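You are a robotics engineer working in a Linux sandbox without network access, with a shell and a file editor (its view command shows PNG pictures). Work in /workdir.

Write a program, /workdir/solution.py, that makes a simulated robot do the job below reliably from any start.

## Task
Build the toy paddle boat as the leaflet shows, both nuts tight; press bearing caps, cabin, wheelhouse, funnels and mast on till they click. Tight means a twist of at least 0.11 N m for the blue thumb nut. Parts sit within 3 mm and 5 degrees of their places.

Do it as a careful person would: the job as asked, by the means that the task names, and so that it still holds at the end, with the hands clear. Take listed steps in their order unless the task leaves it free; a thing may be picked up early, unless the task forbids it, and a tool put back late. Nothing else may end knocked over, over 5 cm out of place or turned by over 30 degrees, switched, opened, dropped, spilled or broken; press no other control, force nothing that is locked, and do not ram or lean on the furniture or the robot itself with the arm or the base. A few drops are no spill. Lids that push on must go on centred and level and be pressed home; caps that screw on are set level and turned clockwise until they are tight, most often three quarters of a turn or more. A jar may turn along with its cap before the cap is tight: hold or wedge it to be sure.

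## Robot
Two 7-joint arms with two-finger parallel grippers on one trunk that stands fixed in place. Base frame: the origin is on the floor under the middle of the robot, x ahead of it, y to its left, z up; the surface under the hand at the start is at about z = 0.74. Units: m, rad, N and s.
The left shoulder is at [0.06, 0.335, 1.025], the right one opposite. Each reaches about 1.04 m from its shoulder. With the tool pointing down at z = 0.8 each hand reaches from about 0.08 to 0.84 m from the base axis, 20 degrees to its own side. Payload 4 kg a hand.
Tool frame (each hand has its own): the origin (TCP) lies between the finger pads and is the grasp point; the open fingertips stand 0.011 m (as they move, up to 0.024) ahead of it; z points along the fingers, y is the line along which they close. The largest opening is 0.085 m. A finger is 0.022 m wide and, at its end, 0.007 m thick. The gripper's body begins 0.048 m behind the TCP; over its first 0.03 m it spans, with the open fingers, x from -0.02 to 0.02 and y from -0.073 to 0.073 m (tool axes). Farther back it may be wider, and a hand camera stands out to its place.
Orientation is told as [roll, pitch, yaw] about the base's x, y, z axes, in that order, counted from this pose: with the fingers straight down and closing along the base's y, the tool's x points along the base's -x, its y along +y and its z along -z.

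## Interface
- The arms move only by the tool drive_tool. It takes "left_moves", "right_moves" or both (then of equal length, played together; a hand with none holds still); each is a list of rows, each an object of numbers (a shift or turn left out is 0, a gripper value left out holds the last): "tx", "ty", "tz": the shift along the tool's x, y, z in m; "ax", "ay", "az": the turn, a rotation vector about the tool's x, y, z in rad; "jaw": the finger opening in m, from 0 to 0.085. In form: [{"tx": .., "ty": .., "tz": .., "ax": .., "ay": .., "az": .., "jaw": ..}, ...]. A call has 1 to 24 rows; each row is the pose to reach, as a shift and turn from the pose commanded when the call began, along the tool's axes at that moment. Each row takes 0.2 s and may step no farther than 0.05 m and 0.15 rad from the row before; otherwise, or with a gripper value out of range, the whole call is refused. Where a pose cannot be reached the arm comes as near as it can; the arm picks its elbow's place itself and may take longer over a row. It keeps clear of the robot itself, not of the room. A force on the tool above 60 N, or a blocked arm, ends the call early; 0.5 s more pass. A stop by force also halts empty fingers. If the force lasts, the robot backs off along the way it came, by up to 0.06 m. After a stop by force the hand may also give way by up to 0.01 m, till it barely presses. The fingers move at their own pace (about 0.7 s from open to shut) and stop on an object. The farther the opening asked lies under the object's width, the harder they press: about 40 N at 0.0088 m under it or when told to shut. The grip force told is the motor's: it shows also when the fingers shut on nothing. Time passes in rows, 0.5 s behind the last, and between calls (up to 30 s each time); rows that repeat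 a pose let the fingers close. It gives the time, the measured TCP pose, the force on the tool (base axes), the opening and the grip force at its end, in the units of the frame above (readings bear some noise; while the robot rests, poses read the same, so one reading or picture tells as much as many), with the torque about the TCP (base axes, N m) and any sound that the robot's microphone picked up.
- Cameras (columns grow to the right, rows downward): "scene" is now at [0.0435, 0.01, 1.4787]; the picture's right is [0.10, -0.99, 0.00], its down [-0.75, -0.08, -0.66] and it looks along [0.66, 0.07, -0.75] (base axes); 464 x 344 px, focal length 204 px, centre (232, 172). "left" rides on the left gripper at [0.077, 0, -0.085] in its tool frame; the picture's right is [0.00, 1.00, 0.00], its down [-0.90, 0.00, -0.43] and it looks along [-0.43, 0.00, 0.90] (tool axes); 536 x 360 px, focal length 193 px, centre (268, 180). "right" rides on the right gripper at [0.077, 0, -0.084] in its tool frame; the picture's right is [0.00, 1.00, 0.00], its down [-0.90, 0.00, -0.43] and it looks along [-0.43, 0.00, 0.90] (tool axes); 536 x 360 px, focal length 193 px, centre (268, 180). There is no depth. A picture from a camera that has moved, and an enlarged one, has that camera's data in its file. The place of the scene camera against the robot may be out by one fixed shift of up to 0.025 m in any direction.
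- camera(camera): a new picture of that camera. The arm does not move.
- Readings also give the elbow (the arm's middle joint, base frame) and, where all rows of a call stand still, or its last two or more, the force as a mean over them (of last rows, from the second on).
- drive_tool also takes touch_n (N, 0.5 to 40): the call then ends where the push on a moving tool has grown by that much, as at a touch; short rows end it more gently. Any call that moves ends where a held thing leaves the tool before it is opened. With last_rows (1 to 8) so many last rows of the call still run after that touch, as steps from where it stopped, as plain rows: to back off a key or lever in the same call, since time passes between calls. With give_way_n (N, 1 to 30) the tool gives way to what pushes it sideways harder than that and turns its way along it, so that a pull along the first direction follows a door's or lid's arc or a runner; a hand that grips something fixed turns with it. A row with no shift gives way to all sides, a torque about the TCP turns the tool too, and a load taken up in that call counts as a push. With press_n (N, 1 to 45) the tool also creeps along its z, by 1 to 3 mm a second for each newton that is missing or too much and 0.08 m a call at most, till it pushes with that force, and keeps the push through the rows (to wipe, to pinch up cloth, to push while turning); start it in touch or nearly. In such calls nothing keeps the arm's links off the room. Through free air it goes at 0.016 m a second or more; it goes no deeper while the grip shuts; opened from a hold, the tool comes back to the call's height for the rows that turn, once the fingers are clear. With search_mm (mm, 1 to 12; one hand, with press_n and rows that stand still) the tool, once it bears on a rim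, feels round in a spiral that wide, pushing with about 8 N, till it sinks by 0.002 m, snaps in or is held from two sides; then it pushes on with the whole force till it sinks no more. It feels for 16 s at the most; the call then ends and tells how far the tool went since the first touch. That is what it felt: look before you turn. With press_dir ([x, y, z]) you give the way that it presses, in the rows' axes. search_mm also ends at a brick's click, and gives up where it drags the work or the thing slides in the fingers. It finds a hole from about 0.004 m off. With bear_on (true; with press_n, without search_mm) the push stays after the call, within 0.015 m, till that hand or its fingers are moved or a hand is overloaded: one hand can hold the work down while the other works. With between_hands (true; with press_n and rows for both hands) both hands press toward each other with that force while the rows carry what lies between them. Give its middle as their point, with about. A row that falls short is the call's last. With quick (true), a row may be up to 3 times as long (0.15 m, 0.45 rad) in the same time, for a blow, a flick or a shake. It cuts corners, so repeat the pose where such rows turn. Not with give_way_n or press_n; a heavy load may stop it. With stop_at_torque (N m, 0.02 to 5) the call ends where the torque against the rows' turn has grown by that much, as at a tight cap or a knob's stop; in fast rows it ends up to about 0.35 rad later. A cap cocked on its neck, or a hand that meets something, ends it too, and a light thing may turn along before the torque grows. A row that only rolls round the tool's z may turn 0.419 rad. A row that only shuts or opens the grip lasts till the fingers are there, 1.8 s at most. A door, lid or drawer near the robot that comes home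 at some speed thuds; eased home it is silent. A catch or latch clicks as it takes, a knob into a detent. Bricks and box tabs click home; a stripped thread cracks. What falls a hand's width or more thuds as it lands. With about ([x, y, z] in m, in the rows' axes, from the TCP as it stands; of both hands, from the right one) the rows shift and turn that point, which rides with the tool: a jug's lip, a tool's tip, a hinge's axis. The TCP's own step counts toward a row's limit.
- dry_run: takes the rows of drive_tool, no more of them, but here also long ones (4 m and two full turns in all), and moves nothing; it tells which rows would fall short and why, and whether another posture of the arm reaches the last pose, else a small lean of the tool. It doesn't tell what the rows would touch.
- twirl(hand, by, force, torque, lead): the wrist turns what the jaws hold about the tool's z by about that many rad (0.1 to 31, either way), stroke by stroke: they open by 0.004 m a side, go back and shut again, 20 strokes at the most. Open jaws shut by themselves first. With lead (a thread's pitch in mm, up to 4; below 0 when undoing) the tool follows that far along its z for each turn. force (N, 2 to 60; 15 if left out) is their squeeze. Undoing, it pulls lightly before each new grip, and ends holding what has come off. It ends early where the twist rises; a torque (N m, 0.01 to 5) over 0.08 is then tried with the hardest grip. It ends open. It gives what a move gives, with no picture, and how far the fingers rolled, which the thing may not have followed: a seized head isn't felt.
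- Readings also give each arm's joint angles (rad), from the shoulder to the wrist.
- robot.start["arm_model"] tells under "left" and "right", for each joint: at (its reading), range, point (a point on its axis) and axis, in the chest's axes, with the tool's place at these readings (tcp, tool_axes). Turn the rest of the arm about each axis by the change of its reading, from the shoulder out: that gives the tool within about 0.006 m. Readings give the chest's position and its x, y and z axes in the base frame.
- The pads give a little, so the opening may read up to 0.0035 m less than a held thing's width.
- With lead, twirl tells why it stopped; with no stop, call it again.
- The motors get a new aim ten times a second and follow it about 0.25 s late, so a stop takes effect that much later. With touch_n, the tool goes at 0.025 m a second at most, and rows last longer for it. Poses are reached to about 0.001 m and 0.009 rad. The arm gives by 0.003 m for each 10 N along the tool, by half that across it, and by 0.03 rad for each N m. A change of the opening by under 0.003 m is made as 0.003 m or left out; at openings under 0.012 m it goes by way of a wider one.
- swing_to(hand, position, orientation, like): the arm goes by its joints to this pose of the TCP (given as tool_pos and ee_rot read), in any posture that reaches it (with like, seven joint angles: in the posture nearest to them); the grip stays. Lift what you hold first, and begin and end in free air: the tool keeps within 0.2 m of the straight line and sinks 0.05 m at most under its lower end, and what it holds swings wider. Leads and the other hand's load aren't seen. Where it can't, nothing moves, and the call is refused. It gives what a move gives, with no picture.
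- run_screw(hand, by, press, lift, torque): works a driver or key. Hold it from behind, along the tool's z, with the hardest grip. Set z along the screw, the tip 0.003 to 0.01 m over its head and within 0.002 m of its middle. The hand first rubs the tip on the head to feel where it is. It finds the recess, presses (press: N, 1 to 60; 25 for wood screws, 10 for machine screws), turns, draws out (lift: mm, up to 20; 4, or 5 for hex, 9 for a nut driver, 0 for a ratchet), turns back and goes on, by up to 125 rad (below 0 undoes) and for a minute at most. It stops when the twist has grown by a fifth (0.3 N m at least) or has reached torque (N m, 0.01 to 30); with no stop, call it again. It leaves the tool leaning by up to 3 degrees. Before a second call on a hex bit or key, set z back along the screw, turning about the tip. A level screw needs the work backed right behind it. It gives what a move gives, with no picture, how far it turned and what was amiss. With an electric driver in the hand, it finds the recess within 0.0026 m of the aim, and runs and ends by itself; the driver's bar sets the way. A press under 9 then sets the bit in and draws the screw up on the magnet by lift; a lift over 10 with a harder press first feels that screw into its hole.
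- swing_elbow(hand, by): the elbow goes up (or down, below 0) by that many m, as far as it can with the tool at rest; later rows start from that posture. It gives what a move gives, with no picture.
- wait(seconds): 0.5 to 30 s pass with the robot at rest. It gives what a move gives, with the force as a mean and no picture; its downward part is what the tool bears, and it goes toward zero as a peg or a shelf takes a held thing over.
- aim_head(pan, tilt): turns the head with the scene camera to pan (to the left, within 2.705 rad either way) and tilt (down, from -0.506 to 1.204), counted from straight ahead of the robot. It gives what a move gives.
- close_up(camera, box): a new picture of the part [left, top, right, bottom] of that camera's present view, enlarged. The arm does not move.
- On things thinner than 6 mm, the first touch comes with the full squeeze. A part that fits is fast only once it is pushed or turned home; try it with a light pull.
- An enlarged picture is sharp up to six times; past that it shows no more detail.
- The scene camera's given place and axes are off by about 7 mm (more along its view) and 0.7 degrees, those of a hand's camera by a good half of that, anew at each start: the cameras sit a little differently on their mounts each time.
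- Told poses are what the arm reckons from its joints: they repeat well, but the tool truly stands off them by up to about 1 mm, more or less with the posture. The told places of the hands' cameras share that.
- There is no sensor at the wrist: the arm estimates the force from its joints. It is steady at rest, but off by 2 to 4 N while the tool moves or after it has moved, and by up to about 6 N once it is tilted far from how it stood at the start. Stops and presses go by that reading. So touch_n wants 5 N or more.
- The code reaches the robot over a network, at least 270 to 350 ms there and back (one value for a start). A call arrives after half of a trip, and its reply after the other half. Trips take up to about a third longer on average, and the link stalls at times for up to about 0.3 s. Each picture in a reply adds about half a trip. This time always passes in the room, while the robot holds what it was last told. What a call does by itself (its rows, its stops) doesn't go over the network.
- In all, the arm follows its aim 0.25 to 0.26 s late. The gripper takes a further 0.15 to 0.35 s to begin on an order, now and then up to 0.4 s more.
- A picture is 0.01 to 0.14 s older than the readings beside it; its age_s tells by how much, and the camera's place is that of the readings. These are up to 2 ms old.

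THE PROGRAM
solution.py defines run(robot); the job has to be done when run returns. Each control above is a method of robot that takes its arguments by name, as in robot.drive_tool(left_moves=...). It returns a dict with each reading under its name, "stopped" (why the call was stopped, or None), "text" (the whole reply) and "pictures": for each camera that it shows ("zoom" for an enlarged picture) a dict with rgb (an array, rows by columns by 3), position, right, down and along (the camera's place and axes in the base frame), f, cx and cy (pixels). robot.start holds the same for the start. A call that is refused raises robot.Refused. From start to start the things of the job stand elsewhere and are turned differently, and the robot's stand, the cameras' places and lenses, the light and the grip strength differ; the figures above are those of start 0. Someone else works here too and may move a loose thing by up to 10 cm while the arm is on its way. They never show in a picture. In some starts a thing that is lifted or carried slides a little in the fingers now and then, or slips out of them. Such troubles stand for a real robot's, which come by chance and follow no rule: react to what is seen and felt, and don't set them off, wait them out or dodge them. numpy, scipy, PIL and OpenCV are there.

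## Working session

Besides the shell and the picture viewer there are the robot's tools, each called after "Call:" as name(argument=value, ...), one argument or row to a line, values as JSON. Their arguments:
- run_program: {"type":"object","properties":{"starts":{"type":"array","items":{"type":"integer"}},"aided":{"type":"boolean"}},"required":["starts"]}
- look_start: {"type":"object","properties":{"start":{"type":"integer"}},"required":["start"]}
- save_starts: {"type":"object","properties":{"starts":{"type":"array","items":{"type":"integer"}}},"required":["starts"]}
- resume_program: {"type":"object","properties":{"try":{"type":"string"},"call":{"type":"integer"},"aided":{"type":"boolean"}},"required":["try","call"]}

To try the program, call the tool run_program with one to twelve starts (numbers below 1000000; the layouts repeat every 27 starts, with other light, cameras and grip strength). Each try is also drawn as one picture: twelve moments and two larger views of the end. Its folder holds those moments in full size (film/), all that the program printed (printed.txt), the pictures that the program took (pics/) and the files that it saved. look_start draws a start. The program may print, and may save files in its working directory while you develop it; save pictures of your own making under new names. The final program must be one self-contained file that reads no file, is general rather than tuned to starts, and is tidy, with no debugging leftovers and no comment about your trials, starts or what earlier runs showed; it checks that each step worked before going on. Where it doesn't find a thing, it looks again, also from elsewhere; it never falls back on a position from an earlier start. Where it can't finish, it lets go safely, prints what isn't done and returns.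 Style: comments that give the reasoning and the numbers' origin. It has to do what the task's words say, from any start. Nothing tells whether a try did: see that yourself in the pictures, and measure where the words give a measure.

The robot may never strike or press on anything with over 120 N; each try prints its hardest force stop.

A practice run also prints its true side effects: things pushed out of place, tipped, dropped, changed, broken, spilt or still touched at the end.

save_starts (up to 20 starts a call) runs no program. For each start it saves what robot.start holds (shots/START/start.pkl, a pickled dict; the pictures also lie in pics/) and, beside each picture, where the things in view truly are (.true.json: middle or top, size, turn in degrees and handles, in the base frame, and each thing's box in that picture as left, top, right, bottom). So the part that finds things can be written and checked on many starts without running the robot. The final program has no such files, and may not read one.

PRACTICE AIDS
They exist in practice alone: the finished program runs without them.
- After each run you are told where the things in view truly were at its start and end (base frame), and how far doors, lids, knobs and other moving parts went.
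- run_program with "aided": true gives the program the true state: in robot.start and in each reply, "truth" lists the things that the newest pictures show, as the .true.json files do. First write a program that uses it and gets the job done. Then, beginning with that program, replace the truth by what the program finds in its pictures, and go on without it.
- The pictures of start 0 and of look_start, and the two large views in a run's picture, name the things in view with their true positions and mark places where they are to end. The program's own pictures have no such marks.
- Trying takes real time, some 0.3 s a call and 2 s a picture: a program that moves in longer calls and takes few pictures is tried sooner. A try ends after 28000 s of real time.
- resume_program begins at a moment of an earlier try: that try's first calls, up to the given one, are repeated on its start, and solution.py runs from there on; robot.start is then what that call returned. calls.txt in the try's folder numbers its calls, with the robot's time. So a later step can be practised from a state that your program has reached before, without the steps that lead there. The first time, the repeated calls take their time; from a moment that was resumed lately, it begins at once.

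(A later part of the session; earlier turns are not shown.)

```bash
cd /workdir; cat src/00_head.py src/10_geometry.py src/20_parts.py
```

```text
"""Builds the toy paddle boat of the leaflet with two arms and their hand cameras.

The program knows the shape of each part of the kit and finds it by fitting that shape to the
edges in a picture. It calibrates both cameras on the fingers, looks the table over and then
takes the leaflet's steps in order. Each part is measured in the fingers and against the part it
goes on, eased over its peg by touch, and then pressed till it clicks, twirled till it is tight or
seen to lie in its place. After a mishap it looks everything over again, stands up what has fallen
and repeats the step.

Lengths are in mm, angles in rad and forces in N; a pose is a 4 x 4 matrix in the base frame.
"""
from collections import namedtuple
from copy import copy
from functools import cached_property, lru_cache
from itertools import product

import cv2
import numpy as np
from scipy.ndimage import gaussian_filter1d
from scipy.spatial import cKDTree
from scipy.spatial.transform import Rotation

UP = np.array([0.0, 0.0, 1.0])


# ---------------------------------------------------------------- poses

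def pose(at=(0, 0, 0), turn=(0, 0, 0)):
    """A 4 x 4 pose from a place and a rotation vector."""
    T = np.eye(4)
    T[:3, :3] = Rotation.from_rotvec(turn).as_matrix()
    T[:3, 3] = at
    return T


def flat(x=0.0, y=0.0, z=0.0, yaw=0.0):
    """An upright pose."""
    return pose((x, y, z), (0, 0, yaw))


def inv(T):
    out = np.eye(4)
    out[:3, :3] = T[:3, :3].T
    out[:3, 3] = -T[:3, :3].T @ T[:3, 3]
    return out


def apply(T, points):
    return np.asarray(points, float) @ T[:3, :3].T + T[:3, 3]


def turn_of(T):
    return Rotation.from_matrix(T[:3, :3]).as_rotvec()


def yaw_of(T):
    return np.arctan2(T[1, 0], T[0, 0])


def wrap(angle):
    return (angle + np.pi) % (2 * np.pi) - np.pi


def norm(v):
    return np.linalg.norm(v, axis=-1)


def unit(v):
    v = np.asarray(v, float)
    return v / np.maximum(norm(v), 1e-12)[..., None]


def shifted(T, by):
    """The pose T moved by a vector in base axes."""
    return pose(by) @ T


# ---------------------------------------------------------------- shapes

def rectangle(length, width, x=0.0, y=0.0):
    return np.array([[-1, -1], [1, -1], [1, 1], [-1, 1]]) * [length / 2, width / 2] + [x, y]


class Shape:
    """What a camera and a gripper need to know of a rigid thing.

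    edges:  rows of point, tangent, the normals of the two faces that meet there, and whether
            they meet in a crease (if not, the edge shows only as an outline)
    skin:   rows of point, normal and paint, spread over the surface
    solids: convex pieces, as rows of planes, which hide what lies behind them
    """

    def __init__(self, spacing=1.5):
        self.edges, self.skin, self.solids = np.zeros((0, 13)), np.zeros((0, 7)), []
        self.edge_step, self.skin_step = spacing, 2 * spacing

    @cached_property
    def cloud(self):
        """Points all over the finished shape, to keep the hand clear of."""
        return np.vstack([self.edges[:, :3], self.skin[:, :3]])

    @cached_property
    def middle(self):
        return (self.cloud.min(0) + self.cloud.max(0)) / 2

    def _edge(self, points, tangent, first, second, crease):
        rows = [np.broadcast_to(a, points.shape) for a in (points, tangent, first, second)]
        self.edges = np.vstack([self.edges, np.column_stack(rows + [np.full(len(points), float(crease))])])

    def _line(self, a, b, first, second, crease=True):
        count = max(1, round(norm(b - a) / self.edge_step + 0.013))
        self._edge(a + np.outer((np.arange(count) + 0.5) / count, b - a), unit(b - a), first, second, crease)

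    def _skin(self, points, normals, paint):
        rows = np.column_stack([points, np.broadcast_to(normals, points.shape), np.full(len(points), paint)])
        self.skin = np.vstack([self.skin, rows])

    def _spread(self, low, high):
        count = max(1, round((high - low) / self.skin_step))
        return low + (high - low) * (np.arange(count) + 0.5) / count

    def solid(self, outline, low, high):
        """A convex piece over a counter-clockwise outline that only hides things."""
        outline = np.asarray(outline, float)
        side = unit(np.roll(outline, -1, 0) - outline) @ [[0, -1], [1, 0]]
        planes = np.column_stack([side, np.zeros(len(side)), (side * outline).sum(1)])
        self.solids.append(np.vstack([planes, [0, 0, 1, high], [0, 0, -1, -low]]))
        return self

    def wall(self, outline, low, high, paint, inward=False, rounded=False):
        """The upright faces along an outline, facing out of it or into it; a rounded top has no crease."""
        corners = np.column_stack([outline, np.zeros(len(outline))])
        along = np.roll(corners, -1, 0) - corners
        facing = np.cross(unit(along), UP) * (-1 if inward else 1)
        for k, (a, d, n) in enumerate(zip(corners, along, facing)):
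            self._line(a + high * UP, a + d + high * UP, n, UP, not rounded)
            self._line(a + low * UP, a + d + low * UP, n, -UP)
            self._line(a + low * UP, a + high * UP, n, facing[k - 1], n @ facing[k - 1] < 0.5)
            s, z = np.meshgrid(self._spread(0, norm(d)), self._spread(low, high))
            self._skin(a + np.outer(s, unit(d)) + np.outer(z, UP), n, paint)
        return self

    def face(self, outline, z, paint, normal=UP):
        outline = np.asarray(outline, np.float32)
        (x0, y0), (x1, y1) = outline.min(0), outline.max(0)
        inside = [(x, y, z) for x in self._spread(x0, x1) for y in self._spread(y0, y1)
                  if cv2.pointPolygonTest(outline, (float(x), float(y)), False) > 0]
        self._skin(np.array(inside), normal, paint)
        return self

    def prism(self, outline, low, high, paint, rounded=False):
        self.wall(outline, low, high, paint, rounded=rounded).solid(outline, low, high)
        return self.face(outline, high, paint).face(outline, low, paint, -UP)

    def turned(self, profile, paint, x=0.0, y=0.0, solid=True):
        """A body of revolution; the profile's (radius, height) pairs run up its outside."""
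        profile = np.asarray(profile, float)
        step = np.diff(profile, axis=0)
        facing = unit(step) @ [[0, -1], [1, 0]]
        count = 8 * int(np.clip(round(profile[:, 0].max() / 2 + 0.013), 3, 10))
        angle = (np.arange(count) + 0.5) * 2 * np.pi / count

        def spin(r, z, angles=angle):
            return np.column_stack([r * np.cos(angles), r * np.sin(angles), np.full(len(angles), z)])

        for k in range(1, len(profile) - 1):
            self._edge(spin(*profile[k]) + [x, y, 0], spin(1, 0, angle + np.pi / 2), spin(*facing[k - 1]),
                       spin(*facing[k]), facing[k - 1] @ facing[k] < 0.85)
        for start, d, n in zip(profile, step, facing):
            for r, z in start + np.outer(self._spread(0, norm(d)), unit(d)):
                around = np.linspace(0, 2 * np.pi, max(3, round(2 * np.pi * r / self.skin_step)), False)
                self._skin(spin(r, z, around) + [x, y, 0], spin(*n, around), paint)
            if abs(d[1]) > 1.2:
                lines = max(1, round(norm(d) / self.edge_step + 0.013))
                for r, z in start + np.outer((np.arange(lines) + 0.5) / lines, d):
                    self._edge(spin(r, z) + [x, y, 0], spin(*unit(d)), spin(*n, angle - np.pi / count),
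                               spin(*n, angle + np.pi / count), False)
            if solid and d[1] > 0:
                sides = spin(*n, np.arange(16) * np.pi / 8)
                planes = np.column_stack([sides, n @ start * 0.985 + 0.015 * n[1] * start[1] + sides @ [x, y, 0]])
                self.solids.append(np.vstack([planes, [0, 0, 1, start[1] + d[1]], [0, 0, -1, -start[1]]]))
        return self

    def peg(self, radius, low, high, paint, x=0.0, y=0.0, chamfer=0.0):
        top = [(radius, high - chamfer), (radius - chamfer, high)] if chamfer else [(radius, high)]
        return self.turned([(0, low), (radius, low)] + top + [(0, high)], paint, x, y)

    def socket(self, radius, x=0.0, z=0.0):
        """The mouth of a hole in the underside."""
        return self.turned([(radius - 1, z - 0.1), (radius, z - 0.1), (radius, z + 0.1)], ANY, x, solid=False)

    def add(self, other, T=np.eye(4), solids_only=False):
        """Take in another shape that stands at pose T."""
        R, at = T[:3, :3], T[:3, 3]
        self.solids += [np.column_stack([s[:, :3] @ R.T, s[:, 3] + s[:, :3] @ R.T @ at]) for s in other.solids]
        if not solids_only:
            edges, skin = other.edges.copy(), other.skin.copy()
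            edges[:, :12] = (edges[:, :12].reshape(-1, 3) @ R.T).reshape(-1, 12)
            skin[:, :6] = (skin[:, :6].reshape(-1, 3) @ R.T).reshape(-1, 6)
            edges[:, :3] += at
            skin[:, :3] += at
            self.edges, self.skin = np.vstack([self.edges, edges]), np.vstack([self.skin, skin])
        return self

    def hides(self, points, eye, margin=-0.15):
        """Which points lie behind this shape, grown by margin, as seen from eye."""
        if not self.solids or not len(points):
            return np.zeros(len(points), bool)
        planes = np.vstack(self.solids).astype(np.float32)
        first = np.cumsum([0] + [len(s) for s in self.solids[:-1]])
        hidden = []
        for batch in np.array_split(points, 1 + len(points) * len(planes) // 100000):      # to spare memory
            out = batch.astype(np.float32) @ planes[:, :3].T - planes[:, 3] - np.float32(margin)
            rate = (eye - batch).astype(np.float32) @ planes[:, :3].T
            rate[np.abs(rate) < 1e-6] = 1e-6
            t = -out / rate
            enter = np.maximum.reduceat(np.where(rate < 0, t, 0), first, axis=1)
            leave = np.minimum.reduceat(np.where(rate > 0, t, 1), first, axis=1)
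            hidden.append((np.maximum(enter, 0) < np.minimum(leave, 1)).any(1))
        return np.concatenate(hidden)

    def edges_seen(self, eye):
        """Indices of the edge rows that show from eye."""
        e = self.edges
        view = eye - e[:, :3]
        first, second = (view * e[:, 6:9]).sum(1) > 0, (view * e[:, 9:12]).sum(1) > 0
        rows = np.flatnonzero((first != second) | (first & second & (e[:, 12] > 0)))
        return rows[~self.hides(e[rows, :3], eye)]


# ---------------------------------------------------------------- the kit

# All sizes of the kit were measured in enlarged pictures from three sides. A part's origin is
# the middle of its underside and its x points to the bow; the hull shares the deck's origin.
PAINTS = RED, ORANGE, YELLOW, CREAM, WHITE, BLUE, BLACK, GREEN, PURPLE, STEEL, ANY = range(11)

PLAN = np.array([(-104.5, -48), (50.5, -48), (70.6, -42), (88.5, -27), (104.5, 0),
                 (88.5, 27), (70.6, 42), (50.5, 48), (-104.5, 48)])
RIM, FLOOR, DECK_TOP, CABIN_TOP = 38.0, 4.0, 3.7, 34.0
STUDS = (36.7, -89.7)
AXLE_X, ARM_Y = -141.95, 35.0
BLOCK_X = -33.6


def hull_shape():
    side = unit(np.roll(PLAN, -1, 0) - PLAN) @ [[0, -1], [1, 0]]
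    before = np.roll(side, 1, 0)
    inner = PLAN - 2.9 * (side + before) / (1 + (side * before).sum(1))[:, None]
    s = Shape().wall(PLAN, 0, RIM, RED).wall(inner, FLOOR, RIM, RED, inward=True)
    s.solid(PLAN, 0, FLOOR).face(inner, FLOOR, RED)
    for k in range(len(PLAN)):
        s.solid([PLAN[k - 1], PLAN[k], inner[k], inner[k - 1]], 0, RIM)
    for x in STUDS:
        s.peg(6, FLOOR, RIM, RED, x).peg(3, RIM, 53.9, WHITE, x, chamfer=0.6)
    s.wall(rectangle(43.2, 37.2, -45.5), FLOOR, 10.9, RED, inward=True)
    s.wall(rectangle(47.8, 41.8, -45.5), FLOOR, 10.9, RED)
    for sign in (-1, 1):
        s.turned([(14.7, FLOOR), (14.7, 9.9), (12.5, 9.9), (12.5, FLOOR)], RED, 4.6, 22 * sign, solid=False)
        y = ARM_Y * sign
        for a, b in ((-159.5, AXLE_X - 3.75), (AXLE_X + 3.75, -104.5)):
            s.prism(rectangle(b - a, 11.8, (a + b) / 2, y), 14.4, 37.8, RED)
        s.solid(rectangle(9.5, 12.2, AXLE_X, y), 14.4, 28)
        for x in (AXLE_X - 10, AXLE_X + 10):
            s.peg(2.15, 37.8, 43.2, RED, x, y)
    return s


def deck_shape():
    s = Shape().prism(PLAN, 0, DECK_TOP, CREAM).prism(rectangle(61.9, 45.9, BLOCK_X), DECK_TOP, 13.6, CREAM)
    for x in STUDS:
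        s.turned([(4.5, DECK_TOP), (3.5, DECK_TOP), (3.5, 2.7)], ANY, x, solid=False)
    for y in (-31, 31):
        s.peg(3.9, DECK_TOP, 11.8, CREAM, 15.5, y, chamfer=0.8)
    return s.peg(7, DECK_TOP, 14.5, CREAM, 72.7, chamfer=0.8)


def wheel_shape():
    """The wheel lying on its rims; the paddles only hide things, for they may stand at any angle."""
    half = Shape().peg(26.9, 21.5, 24.2, YELLOW).peg(7, 24.2, 27.3, YELLOW).peg(3, 27.3, 39.7, WHITE)
    core = Shape().peg(21, 0, 21.5, YELLOW)
    core.solids = Shape().peg(26, 0, 21.5, YELLOW).solids
    core.edges = core.edges[:0]
    half.add(core)
    return Shape().add(half, pose((0, 0, 26.6), (np.pi / 2, 0, 0))).add(half, pose((0, 0, 26.6), (-np.pi / 2, 0, 0)))


def cabin_shape():
    s = Shape().prism(rectangle(67.9, 51.9), 0, CABIN_TOP, WHITE)
    s.prism(rectangle(13.6, 15.6, 17), CABIN_TOP, 42, WHITE)
    porthole = Shape().turned([(4.9, -0.1), (4.9, 0.1), (0, 0.1)], ANY, solid=False)
    for sign in (-1, 1):
        s.peg(5.95, CABIN_TOP, 43, WHITE, -21.2, 14.1 * sign, chamfer=0.8)
        for x in (-20.3, -0.2, 19.9):
            s.add(porthole, pose((x, 25.95 * sign, 17.9), (-sign * np.pi / 2, 0, 0)))
    return s


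def wheelhouse_shape():
    s = Shape().prism(rectangle(25.9, 32), 0, 24.8, BLUE).prism(rectangle(31.9, 37.9, 1), 24.8, 27, WHITE)
    return s.peg(3, 27, 35, WHITE, -3, chamfer=0.6)


def sailor_shape(paint):
    s = Shape().turned([(0, 0), (8.7, 0), (8.7, 10.5), (8, 18.6), (3.9, 21.4)], paint)
    s.turned([(3.9, 21.4), (6.9, 26.1), (6.9, 31.3)], ANY)
    return s.turned([(6.9, 31.3), (8, 31.3), (8, 34.3), (0, 35.5)], WHITE)


def ring_shape():
    s = Shape().turned([(9.4, 0), (14, 0), (17, 3), (17, 6.9), (14, 9.9), (9.4, 9.9), (7.5, 8), (7.5, 1.9),
                        (9.4, 0)], ORANGE, solid=False)
    for angle in np.arange(12) * np.pi / 6:
        s.add(Shape().solid(rectangle(6, 7, 11.5), 0, 9), flat(0, 0, 0, angle))
    return s


def funnel_shape():
    s = Shape().turned([(0, 0), (9.4, 0), (9.4, 30)], RED)
    return s.turned([(9.4, 30), (10.4, 30), (10.4, 37.9), (6.3, 37.9), (6.3, 36.9)], BLACK)


def mast_shape():
    s = Shape().turned([(0, 0), (9.1, 0), (9.1, 8.5), (3.85, 12.6), (3.85, 38.7)], YELLOW)
    return s.turned([(3.85, 38.7), (6, 41.8), (6, 44.8), (4, 46.9), (0, 46.9)], GREEN)


SHAPES = {
    "hull": hull_shape(),
    "weight": Shape().turned([(0, 0), (11, 0), (12, 1), (12, 19), (11, 20), (0, 20)], STEEL),
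    "float": Shape().prism(rectangle(41.4, 35.5), 0.3, 27.6, ORANGE),
    "wheel": wheel_shape(),
    "cap": Shape().prism(rectangle(29.5, 11.25), 0.37, 11.63, BLACK, rounded=True),
    "deck": deck_shape(),
    "nut": Shape().turned([(0, 0), (10.7, 0), (10.7, 12.7), (9.6, 16.7), (0, 18)], BLUE).socket(3.4),
    "purple sailor": sailor_shape(PURPLE),
    "green sailor": sailor_shape(GREEN),
    "ring": ring_shape(),
    "cabin": cabin_shape(),
    "wheelhouse": wheelhouse_shape(),
    "funnel": funnel_shape(),
    "mast": mast_shape(),
}

# Only its groove and its holes tell which way up a cap lies; they are too soft to measure by.
MARKED_CAP = (Shape().prism(rectangle(29.7, 11.6), 0.2, 7.3, BLACK).socket(2.7, -10, 0.2).socket(2.7, 10, 0.2)
              .prism(rectangle(29.3, 11.1), 7.3, 11.63, BLACK, rounded=True))

# The leaflet is an A3 sheet that leans back by 0.48 rad; its origin is the middle of its foot.
LEAFLET = Shape(6).add(Shape(6).prism(rectangle(300, 420, 150), -1, 0, ANY), pose(turn=(0, 0.48 - np.pi / 2, 0)))


# ---------------------------------------------------------------- the gripper

def tip_ahead(width):
    """How far the fingertips stand ahead of the TCP: they swing on a 36.9 x 43.6 mm link."""
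    return 10.9 + np.sqrt(36.9 ** 2 + 43.6 ** 2 - (36.9 - (85.4 - width) / 2) ** 2) - 43.6


def pads_shape(width):
    """The finger pads in the tool frame: 22 x 37.5 mm with round tips, rubber on a grey plate."""
    angle = np.linspace(0, np.pi / 2, 5)
    corner = np.column_stack([6.2 + 4.8 * np.cos(angle), 4.8 * np.sin(angle) - 4.8])
    outline = np.vstack([[(-11, -37.45), (11, -37.45)], corner, corner[::-1] * [-1, 1]])
    pad = Shape().wall(outline, -1.55, 0, BLACK).wall(outline, -6.6, -1.55, ANY).solid(outline, -6.6, 0)
    pad.solid(rectangle(27, 40, 0, -61.5), -14, -1)
    T = pose((0, width / 2 + 0.05, tip_ahead(width)), (np.pi / 2, 0, 0))
    return Shape().add(pad, T).add(pad, flat(0, 0, 0, np.pi) @ T)


def gripper_boxes(width):
    """Boxes (low corner, high corner) in the tool frame that hold the whole hand."""
    y, z = width / 2, tip_ahead(width)
    finger = [((-11, y, z - 38), (11, y + 7, z - 3)),           # pad
              ((-9, y, z - 3), (9, y + 7, z)),                  # its round tip
              ((-8, y + 7, z - 38), (8, y + 13, z - 7)),        # bracket
              ((-14, y, z - 56), (14, y + 18, z - 37)),         # knuckle
              ((-14, y + 18, z - 58), (14, y + 32, z - 42)),    # end of the outer link
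              ((-20, 0, -100), (20, 73, z - 56))]               # links
    boxes = finger + [((x0, -y1, z0), (x1, -y0, z1)) for (x0, y0, z0), (x1, y1, z1) in finger]
    boxes += [((-20, -40, -80), (20, 40, -48)),                 # palm
              ((-45, -45, -135), (45, 45, -75)),                # body
              ((-50, -52, -330), (75, 52, -130)),               # wrist
              ((56, -24, -125), (108, 24, -70))]                # camera
    return np.array(boxes, float)


def gripper_shape(width):
    """The hand as its own camera sees it, as something that hides the view."""
    s, y, z = Shape(), width / 2, tip_ahead(width)
    for low, high in gripper_boxes(width)[:4]:
        s.solid(rectangle(*(high - low)[:2], *((high + low) / 2)[:2]), low[2], high[2])
    links = [(-58, 4), (z - 46, y + 1), (z - 47, y + 31), (z - 58, y + 33), (-75, 60), (-100, 60), (-100, 4)]
    s.add(Shape().solid(cv2.convexHull(np.float32(links))[:, 0], -19, 19), pose(turn=(0, -np.pi / 2, 0)))
    return Shape().add(s).add(s, flat(yaw=np.pi)).solid(rectangle(40, 60), -100, -53)
```

```bash
cd /workdir; cat src/30_vision.py src/40_find.py
```

```text
# ---------------------------------------------------------------- pictures

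class Picture:
    """A hand camera's picture with the camera's pose and the hand that blocks part of it."""

    def __init__(self, data, camera, tool, width, table_tint=None):
        self.rgb = data["rgb"].astype(np.float32)
        self.f, self.centre = data["f"], np.array([data["cx"], data["cy"]]) - 0.5
        self.size = np.array(self.rgb.shape[1::-1])
        self.camera, self.eye = camera, camera[:3, 3]
        self.tool, self.width = tool, width
        self.hand = Shape().add(gripper_shape(width), tool)
        self.table_tint = table_tint

    @cached_property
    def paints(self):
        return paint_map(self)

    def project(self, points):
        q = (points - self.eye) @ self.camera[:3, :3]
        return q[..., :2] / np.maximum(q[..., 2:], 1.0) * self.f + self.centre

    def on_level(self, pixels, z):
        """Where the rays through these pixels meet the level z."""
        q = (np.asarray(pixels, float) - self.centre) / self.f
        rays = np.concatenate([q, np.ones_like(q[..., :1])], -1) @ self.camera[:3, :3].T
        return self.eye + rays * (z - self.eye[2]) / np.minimum(rays[..., 2:], -1e-3)

    def inside(self, pixels, border=3):
        return ((pixels >= border) & (pixels < self.size - 1 - border)).all(-1)

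    def scale(self, point):
        """Pixels to the millimetre at a point."""
        return self.f / max((point - self.eye) @ self.camera[:3, 2], 1.0)

    def flow(self, points):
        """How the pixels of these points move as the points do (n x 2 x 3)."""
        q = (points - self.eye) @ self.camera[:3, :3]
        R = self.camera[:3, :3].T
        return (R[:2] - (q[:, :2] / q[:, 2:])[:, :, None] * R[2]) * (self.f / q[:, 2])[:, None, None]

    def edges(self, shape, T, blockers=None, margin=0.6):
        """The edge points of a shape at pose T that show here, their pixels and their normals."""
        rows = shape.edges[shape.edges_seen(apply(inv(T), self.eye))]
        points = apply(T, rows[:, :3])
        keep = self.inside(self.project(points))
        for other in blockers if blockers is not None else [self.hand]:
            keep[keep] = ~other.hides(points[keep], self.eye, margin)
        points, tangents = points[keep], rows[keep, 3:6] @ T[:3, :3].T
        along = np.einsum("nij,nj->ni", self.flow(points), tangents)
        keep = norm(along) > 0.25 * norm(self.flow(points)[:, 0])     # not edges seen end-on
        return points[keep], self.project(points[keep]), unit(along[keep]) @ [[0, 1], [-1, 0]]

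    @lru_cache(maxsize=24)
    def slopes(self, blur):
        """The colour gradient's products xx, xy, yy, scaled so that a step reads as its height."""
        soft = cv2.GaussianBlur(self.rgb, (0, 0), blur)
        gx, gy = (cv2.Sobel(soft, -1, *d, scale=blur * 2.5 / 8) for d in ((1, 0), (0, 1)))
        return np.dstack([(gx * gx).sum(2), (gx * gy).sum(2), (gy * gy).sum(2)])

    def edge_score(self, pixels, normals, blur):
        """0 to 1: how clearly the picture has an edge of the right direction at each pixel."""
        index = np.clip(np.rint(pixels).astype(int), 0, self.size - 1)
        xx, xy, yy = np.moveaxis(self.slopes(round(max(blur, 0.8), 1))[index[..., 1], index[..., 0]], -1, 0)
        nx, ny = normals.T.astype(np.float32)
        across = xx * (nx * nx) + xy * (2 * nx * ny) + yy * (ny * ny)
        step = np.maximum(np.sqrt(np.maximum(across, 0)) - np.sqrt(np.maximum(xx + yy - across, 0)), 0)
        return step / (step + 25) * self.inside(pixels, 0)

    def profiles(self, pixels, normals, reach):
        """Edges along each normal: the offsets tried, and each peak's strength and exact offset."""
        offsets = np.arange(-np.ceil(reach), np.ceil(reach) + 0.1, 0.5)
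        line = pixels[:, None] + offsets[:, None] * normals[:, None]
        sideways = (normals @ [[0, 1], [-1, 0]])[:, None]
        colours = sum(cv2.remap(self.rgb, (line + k * sideways).astype(np.float32), None, cv2.INTER_LINEAR,
                                borderMode=cv2.BORDER_REPLICATE) for k in (-1.5, 0, 1.5)) / 3
        slope = 2 * norm(gaussian_filter1d(colours, 1.6, axis=1, order=1, mode="nearest"))
        before, here, after = slope[:, :-2], slope[:, 1:-1], slope[:, 2:]
        fine = 0.25 * (before - after) / np.minimum(before - 2 * here + after, -1e-6)
        return here * ((here > before) & (here >= after)), offsets[1:-1] + np.clip(fine, -0.5, 0.5)


class Guess:
    """A pose and its covariance: shifts (mm) of the pose's origin, then turns (rad), in base axes."""

    def __init__(self, T, spread, axes=np.eye(3)):
        self.T = T
        spread = np.asarray(spread, float)
        both = np.kron(np.eye(2), axes)
        self.cov = both @ (np.diag(spread ** 2) if spread.ndim == 1 else spread) @ both.T
        self.support = 0.0

    @property
    def at(self):
        return self.T[:3, 3]

    def moved(self, step):
        T = pose(turn=step[3:]) @ self.T
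        T[:3, 3] = self.at + step[:3]
        return T


def edge_match(shape, T, shifts, picture, blockers, step):
    """How well the picture's edges suit the shape at T moved by each shift; step is how far off it may be."""
    points, _, normals = picture.edges(shape, T, blockers)
    if len(points) < 12:
        return np.zeros(len(shifts))
    every = max(1, len(points) // (150 if len(shifts) < 500 else 80))
    pixels = picture.project(points[::every] + shifts[:, None])
    return picture.edge_score(pixels, normals[::every], 0.6 * step * picture.scale(T[:3, 3])).mean(1)


def hunt(shape, poses, shifts, picture, blockers=None, step=1.0):
    """Of these poses, each moved by each shift, the one that suits the picture's edges best."""
    best = (0.0, poses[0])
    for T in poses:
        scores = edge_match(shape, T, shifts, picture, blockers, step)
        best = max(best, (scores.max(), shifted(T, shifts[scores.argmax()])), key=lambda b: b[0])
    return best[1]


def grid(*axes):
    """All shifts within (reach, step) along x, y and, if given, z."""
    axes = list(axes) + [(0, 1)] * (3 - len(axes))
    spans = [np.arange(-np.floor(r / s), np.floor(r / s) + 1) * s for r, s in axes]
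    return np.stack(np.meshgrid(*spans), -1).reshape(-1, 3)


def align(views, guess, start, capture):
    """Pull the edges of (shape, picture, blockers) views onto the pictures' edges.

    The search narrows from capture (mm) to about a pixel. Returns the step from the guess, the
    information that the pictures gave and the share of edge points that found their edge.
    """
    step = np.r_[start[:3, 3] - guess.at, turn_of(start @ inv(guess.T))]
    prior = np.linalg.inv(guess.cov)
    for narrow in (1.0, 0.5, 0.0):
        T, lines = guess.moved(step), []
        for shape, picture, blockers in views:
            points, pixels, normals = picture.edges(shape, T, blockers)
            if len(points) < 12:
                continue
            width = max(1.5, capture * narrow * picture.scale(points.mean(0)))
            push = np.einsum("ni,nij->nj", normals, picture.flow(points))
            jacobian = np.hstack([push, np.cross(points - T[:3, 3], push)])
            lines.append((jacobian, width) + picture.profiles(pixels, normals, 3 * width + 1))
        if not lines:
            return step, np.zeros((6, 6)), 0.0
        here = step.copy()
        for tighten in (1.0, 1.0, 0.8, 0.65, 0.5):
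            information, pull, found = np.zeros((6, 6)), np.zeros(6), []
            for jacobian, width, strength, offsets in lines:
                off = offsets - (jacobian @ (step - here))[:, None]
                sigma = max(1.2, width * tighten)
                pick = (np.arange(len(off)), (strength ** 0.7 * np.exp(-0.5 * (off / sigma) ** 2)).argmax(1))
                clear = strength[pick] ** 2 / (strength[pick] ** 2 + 6 ** 2)     # 6 levels/px: well over the grain
                weight = clear / (1 + (off[pick] / (0.6 * sigma)) ** 2) / 1.5 ** 2
                information += jacobian.T @ (jacobian * weight[:, None])
                pull += jacobian.T @ (weight * off[pick])
                found.append((np.abs(off[pick]) < 1.3) & (strength[pick] > 3.5))
            step = step + np.linalg.solve(information + prior, pull - prior @ step)
    return step, information, np.concatenate(found).mean()


def refine(shape, guess, picture, blockers=None, start=None, capture=0.8):
    """A better guess of a shape's pose from one more picture."""
    points = picture.edges(shape, guess.T, blockers)[0]
    if len(points) < 12:
        return Guess(guess.T, guess.cov)
    # The camera's pose is good to 0.12 mm and 1 mrad. Distance shows only as size, and an
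    # outline is good to some 0.04 mm a side, so small things tell their distance poorly.
    ray = points.mean(0) - picture.eye
    size = 3 * points.std(0).max()
    noise = np.diag([0.12 ** 2] * 3 + [0.001 ** 2] * 3)
    noise[:3, :3] += np.outer(ray, ray) * (0.08 / size) ** 2
    loose = Guess(guess.T, guess.cov + noise)
    step, information, support = align([(shape, picture, blockers)], loose, guess.T if start is None else start,
                                       capture)
    gain = guess.cov @ np.linalg.inv(loose.cov)
    known = np.linalg.solve(np.eye(6) + information @ noise, information)
    better = Guess(guess.moved(gain @ step), np.linalg.inv(np.linalg.inv(guess.cov) + known))
    better.support = support
    return better


# ---------------------------------------------------------------- finding things

TABLE_Z = 740.0
WORK_AREA = np.array([[525, -560], [1090, 660]])     # the table's top, from its front edge, as far as a part can be

# How many there are; the paint that gives it away, with that patch's height and size; the turn
# after which it looks the same again (0: round); and its rank: a piece of a large thing can pass
# for a small thing, so where two claim one place the lower rank wins.
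Kind = namedtuple("Kind", "count paint height size period rank")
KINDS = {
    "hull": Kind(1, RED, 20, 110, 2 * np.pi, 0),
    "deck": Kind(1, CREAM, 6, 110, 2 * np.pi, 1),
    "wheel": Kind(1, YELLOW, 40, 50, np.pi, 2),
    "cabin": Kind(1, WHITE, 30, 55, 2 * np.pi, 2),
    "float": Kind(1, ORANGE, 22, 40, np.pi, 3),
    "ring": Kind(1, ORANGE, 8, 45, 0, 3),
    "wheelhouse": Kind(1, WHITE, 27, 32, 2 * np.pi, 3),
    "funnel": Kind(2, BLACK, 35, 24, 0, 4),
    "nut": Kind(2, BLUE, 12, 20, 0, 4),
    "mast": Kind(1, YELLOW, 10, 16, 0, 4),
    "purple sailor": Kind(1, PURPLE, 12, 12, 0, 4),
    "green sailor": Kind(1, GREEN, 12, 12, 0, 4),
    "cap": Kind(2, BLACK, 9, 18, np.pi, 4),
    "weight": Kind(2, STEEL, 20, 24, 0, 5),
}


def paint_map(picture):
    """The paint of each pixel (ANY where it is none of the kit's).

    Light and colour cast are taken out by comparing with the table, which fills most of a
    view. The limits lie midway between the hues and strengths measured on the parts.
    """
    logs = np.log(cv2.GaussianBlur(picture.rgb, (0, 0), 0.8) + 8)
    tint = logs[..., ::2] - logs[..., 1:2]
    pixels = np.stack(np.meshgrid(*(np.arange(2, n, 5) for n in picture.size)), -1).reshape(-1, 2)
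    ground = picture.on_level(pixels, TABLE_Z)
    keep = ((ground[:, :2] > WORK_AREA[0]) & (ground[:, :2] < WORK_AREA[1])).all(1)
    keep[keep] = ~picture.hand.hides(ground[keep], picture.eye)
    u, v = pixels[keep if keep.sum() > 50 else slice(None)].T
    table = picture.table_tint if picture.table_tint is not None else np.median(tint[v, u], 0)
    for radius in (0.15, 0.08, 0.06):
        near = norm(tint[v, u] - table) < radius
        if near.sum() > 30:
            table = tint[v, u][near].mean(0)
    picture.table_tint = table
    level = np.median(logs[v, u][near] if near.sum() > 30 else logs[v, u], 0)
    a, b = np.moveaxis(tint - table, -1, 0)
    hue, strength, bright = np.degrees(np.arctan2(b, a)), np.hypot(a, b), (logs - level).max(2)
    paints = np.full(hue.shape, ANY, np.uint8)
    paints[(strength < 0.18) & (bright > min(0.17, np.log(258) - level.min() - 0.02))] = WHITE
    paints[(strength < 0.35) & (bright < -0.5)] = BLACK
    paints[(hue > -80) & (hue < -35) & (strength > 0.17) & (bright > -0.25)] = CREAM
    for paint, low, high, least in ((RED, -27, 15, 0.45), (ORANGE, -69, -27, 0.5), (YELLOW, -100, -69, 0.45),
                                    (GREEN, -170, -105, 0.22), (BLUE, 105, 165, 0.24), (PURPLE, 30, 90, 0.22)):
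        paints[(hue > low) & (hue < high) & (strength > least)] = paint
    return paints


def spots(picture, paint, height, size):
    """Where on the table something of this paint and size may stand, likeliest first."""
    if paint == STEEL:      # it mirrors the room and has no colour: go by the round edge of its top
        corners = picture.on_level(picture.size * np.array([[0, 0], [0, 1], [1, 0], [1, 1]]), TABLE_Z + height)
        low = np.maximum(corners[:, :2].min(0), WORK_AREA[0])
        high = np.minimum(corners[:, :2].max(0), WORK_AREA[1])
        if (high - low).min() < size:
            return np.zeros((0, 3))
        ground = np.stack(np.meshgrid(*map(np.arange, low, high), [TABLE_Z + height]), -1)[:, :, 0]
        above = cv2.remap(picture.rgb, picture.project(ground).astype(np.float32), None, cv2.INTER_LINEAR)
        gx, gy = (cv2.Sobel(cv2.GaussianBlur(above, (0, 0), 1), -1, *d) / 3 for d in ((1, 0), (0, 1)))
        heat = 0
        for angle in np.arange(24) * np.pi / 12:
            c, s = np.cos(angle), np.sin(angle)
            step = np.maximum(norm(gx * c + gy * s) - norm(gx * s - gy * c), 0)
            heat += np.roll(step / (step + 25) / 24, np.rint(-11.5 * np.array([s, c])).astype(int), (0, 1))
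        span, least = size, 0.25
    else:
        span = size * picture.f / (picture.eye[2] - TABLE_Z - height)
        heat, least = cv2.GaussianBlur((picture.paints == paint).astype(np.float32), (0, 0), 0.3 * span), 0.2
    window = np.ones((int(span / 2) | 1,) * 2, np.uint8)
    v, u = np.nonzero((heat > least) & (heat == cv2.dilate(heat, window)))
    order = np.argsort(-heat[v, u])
    v, u = v[order], u[order]
    places = ground[v, u] if paint == STEEL else picture.on_level(np.column_stack([u, v]), TABLE_Z + height)
    kept = []
    for place in places[((places[:, :2] > WORK_AREA[0]) & (places[:, :2] < WORK_AREA[1])).all(1)]:
        if all(norm(place - other) > size / 2 for other in kept):
            kept.append(place)
    return np.array(kept).reshape(-1, 3)


def likeness(shape, paint, T, picture, blockers, share=0.55):
    """How well a picture bears out a shape at pose T, by its edges and its paints: 0 to 1.

    None if less than this share of its edges, or hardly any of its telling paint, would show here.
    """
    eye = apply(inv(T), picture.eye)
    _, pixels, normals = picture.edges(shape, T, blockers, margin=2.0)     # a neighbour's outline is no proof
    if len(pixels) < max(12, share * len(shape.edges_seen(eye))):
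        return None
    scores = picture.edge_score(pixels, normals, 0.5 * picture.scale(T[:3, 3]))
    # A real thing has edges all round; a shadow or a corner of something else has a weak side.
    around = np.argsort(np.arctan2(*(pixels - pixels.mean(0)).T))
    score = (scores.mean() + min(scores[side].mean() for side in np.array_split(around, 5))) / 2
    skin = shape.skin[shape.skin[:, 6] != ANY]
    skin = skin[::1 + len(skin) // 1500]
    facing = (unit(eye - skin[:, :3]) * skin[:, 3:6]).sum(1)
    points = apply(T, skin[:, :3])
    shown = (facing > 0.3) & picture.inside(picture.project(points))
    shown[shown] = ~shape.hides(skin[shown, :3], eye)
    for other in blockers:
        shown[shown] = ~other.hides(points[shown], picture.eye)
    u, v = np.rint(picture.project(points[shown])).astype(int).T
    wanted, seen, facing = skin[shown, 6], picture.paints[v, u], facing[shown]
    if facing[wanted == paint if paint is not None else ...].sum() < 4:     # under 36 mm2
        return None
    # Pale paints in the shade look like the table, and steel looks like whatever it mirrors.
    right = (seen == wanted) | (np.isin(wanted, (WHITE, CREAM, STEEL)) & np.isin(seen, (WHITE, CREAM, ANY)))
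    for each in np.unique(wanted):
        weight = facing * (wanted == each)
        if each == paint or weight.sum() > 0.25 * facing.sum():
            score *= min(1.0, (right * weight).sum() / weight.sum() / 0.6) ** 2
    return score


def settle(shape, period, T, picture, blockers, reach, any_heading=False):
    """The pose on the table, within reach of T, that suits the picture best."""
    radius = norm(shape.edges[:, :2]).max()
    step = max(1.2, radius / 22, 0.8 / picture.scale(T[:3, 3]))
    if period and any_heading:
        poses = [T @ flat(yaw=turn) for turn in np.linspace(0, period, int(period * radius / (2.5 * step)), False)]
        T = hunt(shape, poses, grid((reach, 1.5 * step), (reach, 1.5 * step)), picture, blockers, 1.5 * step)
        reach = 2 * step
    poses = [T @ flat(yaw=k * step / radius) for k in (range(-2, 3) if period else [0])]
    T = hunt(shape, poses, grid((reach, step), (reach, step)), picture, blockers, step)
    guess = Guess(T, [3, 3, 0.3, 1e-4, 1e-4, 0.08 if period else 1e-4])
    return guess.moved(align([(shape, picture, blockers)], guess, T, step)[0])


def find_leaflet(pictures):
    """The leaflet's pose, from its long straight edges in wide pictures of the table's far side."""
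    best = (-1.0, None)
    shifts = grid((150, 6), (260, 6))
    for yaw in np.arange(-0.6, 0.61, 0.03):
        T, scores = flat(940, 50, TABLE_Z, yaw), 0
        for picture in pictures:
            points, _, normals = picture.edges(LEAFLET, T)
            scores += picture.edge_score(picture.project(points + shifts[:, None]), normals, 1.5).sum(1)
        best = max(best, (scores.max(), shifted(T, shifts[scores.argmax()])), key=lambda b: b[0])
    return best[1]


class Thing:
    """Something that stands on the table."""

    def __init__(self, kind, shape, T, score=1.0):
        self.kind, self.shape, self.T, self.score = kind, shape, T, score

    @property
    def at(self):
        return self.T[:3, 3]

    @property
    def points(self):
        return apply(self.T, self.shape.cloud)

    @property
    def body(self):
        return Shape().add(self.shape, self.T, solids_only=True)

    def overlaps(self, other):
        outlines = (cv2.convexHull(t.points[:, :2].astype(np.float32)) for t in (self, other))
        return cv2.intersectConvexConvex(*outlines)[0] > 25


class Table:
    """All that has been seen on the table. The boat counts as one thing, the hull."""
    SURE = 0.23     # parts score 0.4 to 0.7, dull steel down to 0.25, the bare table under 0.1

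    def __init__(self, leaflet):
        self.leaflet = Thing("leaflet", LEAFLET, leaflet)
        self.things = []
        self.shapes = dict(SHAPES)
        self.left = {kind: KINDS[kind].count for kind in KINDS}

    def of_kind(self, kind):
        """The things of a kind that are still to be fitted, as far as they have been found."""
        return sorted((t for t in self.things if t.kind == kind), key=lambda t: -t.score)[:self.left[kind]]

    def points(self, but=None):
        """Points all over the things, and one far off so that there always is one."""
        return np.vstack([t.points for t in self.things if t is not but] + [(0, 0, TABLE_Z)])

    def blockers(self, picture, near, things):
        """What may stand between the camera and a place."""
        around = [t.body for t in things if norm(t.at - near) < 120 + norm(t.shape.cloud).max()]
        return [picture.hand, self.leaflet.body] + around

    def mark(self, kind):
        """The paint that gives a kind away, with that patch's height and size."""
        if kind == "hull" and not self.left["deck"]:
            return CREAM, RIM, KINDS[kind].size
        return KINDS[kind].paint, KINDS[kind].height, KINDS[kind].size

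    def judge(self, thing, picture, reach, any_heading=False):
        """The thing as this picture shows it near its place, or None if the picture can't tell."""
        if not picture.inside(picture.project(thing.points)).any():
            return None

        def blockers(guess):
            return self.blockers(picture, guess.at, [t for t in self.things if t is not thing and not t.overlaps(guess)])

        seen = copy(thing)
        seen.T = settle(thing.shape, KINDS[thing.kind].period, thing.T, picture, blockers(thing), reach, any_heading)
        seen.score = likeness(thing.shape, self.mark(thing.kind)[0], seen.T, picture, blockers(seen))
        return None if seen.score is None else seen

    def update(self, picture, kinds=KINDS):
        """Drop what the picture no longer shows, then explain whatever else it does show."""
        for thing in list(self.things):
            seen = self.judge(thing, picture, 4) if thing.kind in kinds else None
            if seen and seen.score < 0.7 * self.SURE:
                self.things.remove(thing)
            elif seen and seen.score > 0.9 * thing.score:
                thing.T, thing.score = seen.T, seen.score
        for kind in (k for k in KINDS if k in kinds and self.left[k]):
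            paint, height, size = self.mark(kind)
            places = spots(picture, paint, height, size)
            known = [t.body for t in self.things if t.kind == kind or KINDS[t.kind].rank < KINDS[kind].rank]
            for blocker in [picture.hand, self.leaflet.body] + known:
                places = places[~blocker.hides(places, picture.eye, margin=2.0)]
            for thing in self.of_kind(kind):    # a ring doesn't hide its own middle
                places = places[norm(places[:, :2] - thing.at[:2]) > size / 4]
            for x, y, _ in places[:5]:
                seen = self.judge(Thing(kind, self.shapes[kind], flat(x, y, TABLE_Z)), picture, 8 + size / 4, True)
                if seen and seen.score > self.SURE and not seen.overlaps(self.leaflet):
                    rivals = [t for t in self.things if t.overlaps(seen)]
                    if all((KINDS[kind].rank, -seen.score) < (KINDS[t.kind].rank, -t.score) for t in rivals):
                        self.things = [t for t in self.things if t not in rivals] + [seen]
        for kind in KINDS:      # more than the kit has: the clearly weaker ones are shadows
            least = 0.8 * min((t.score for t in self.of_kind(kind)), default=np.inf)
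            self.things = [t for t in self.things if t.kind != kind or t.score >= least]
```

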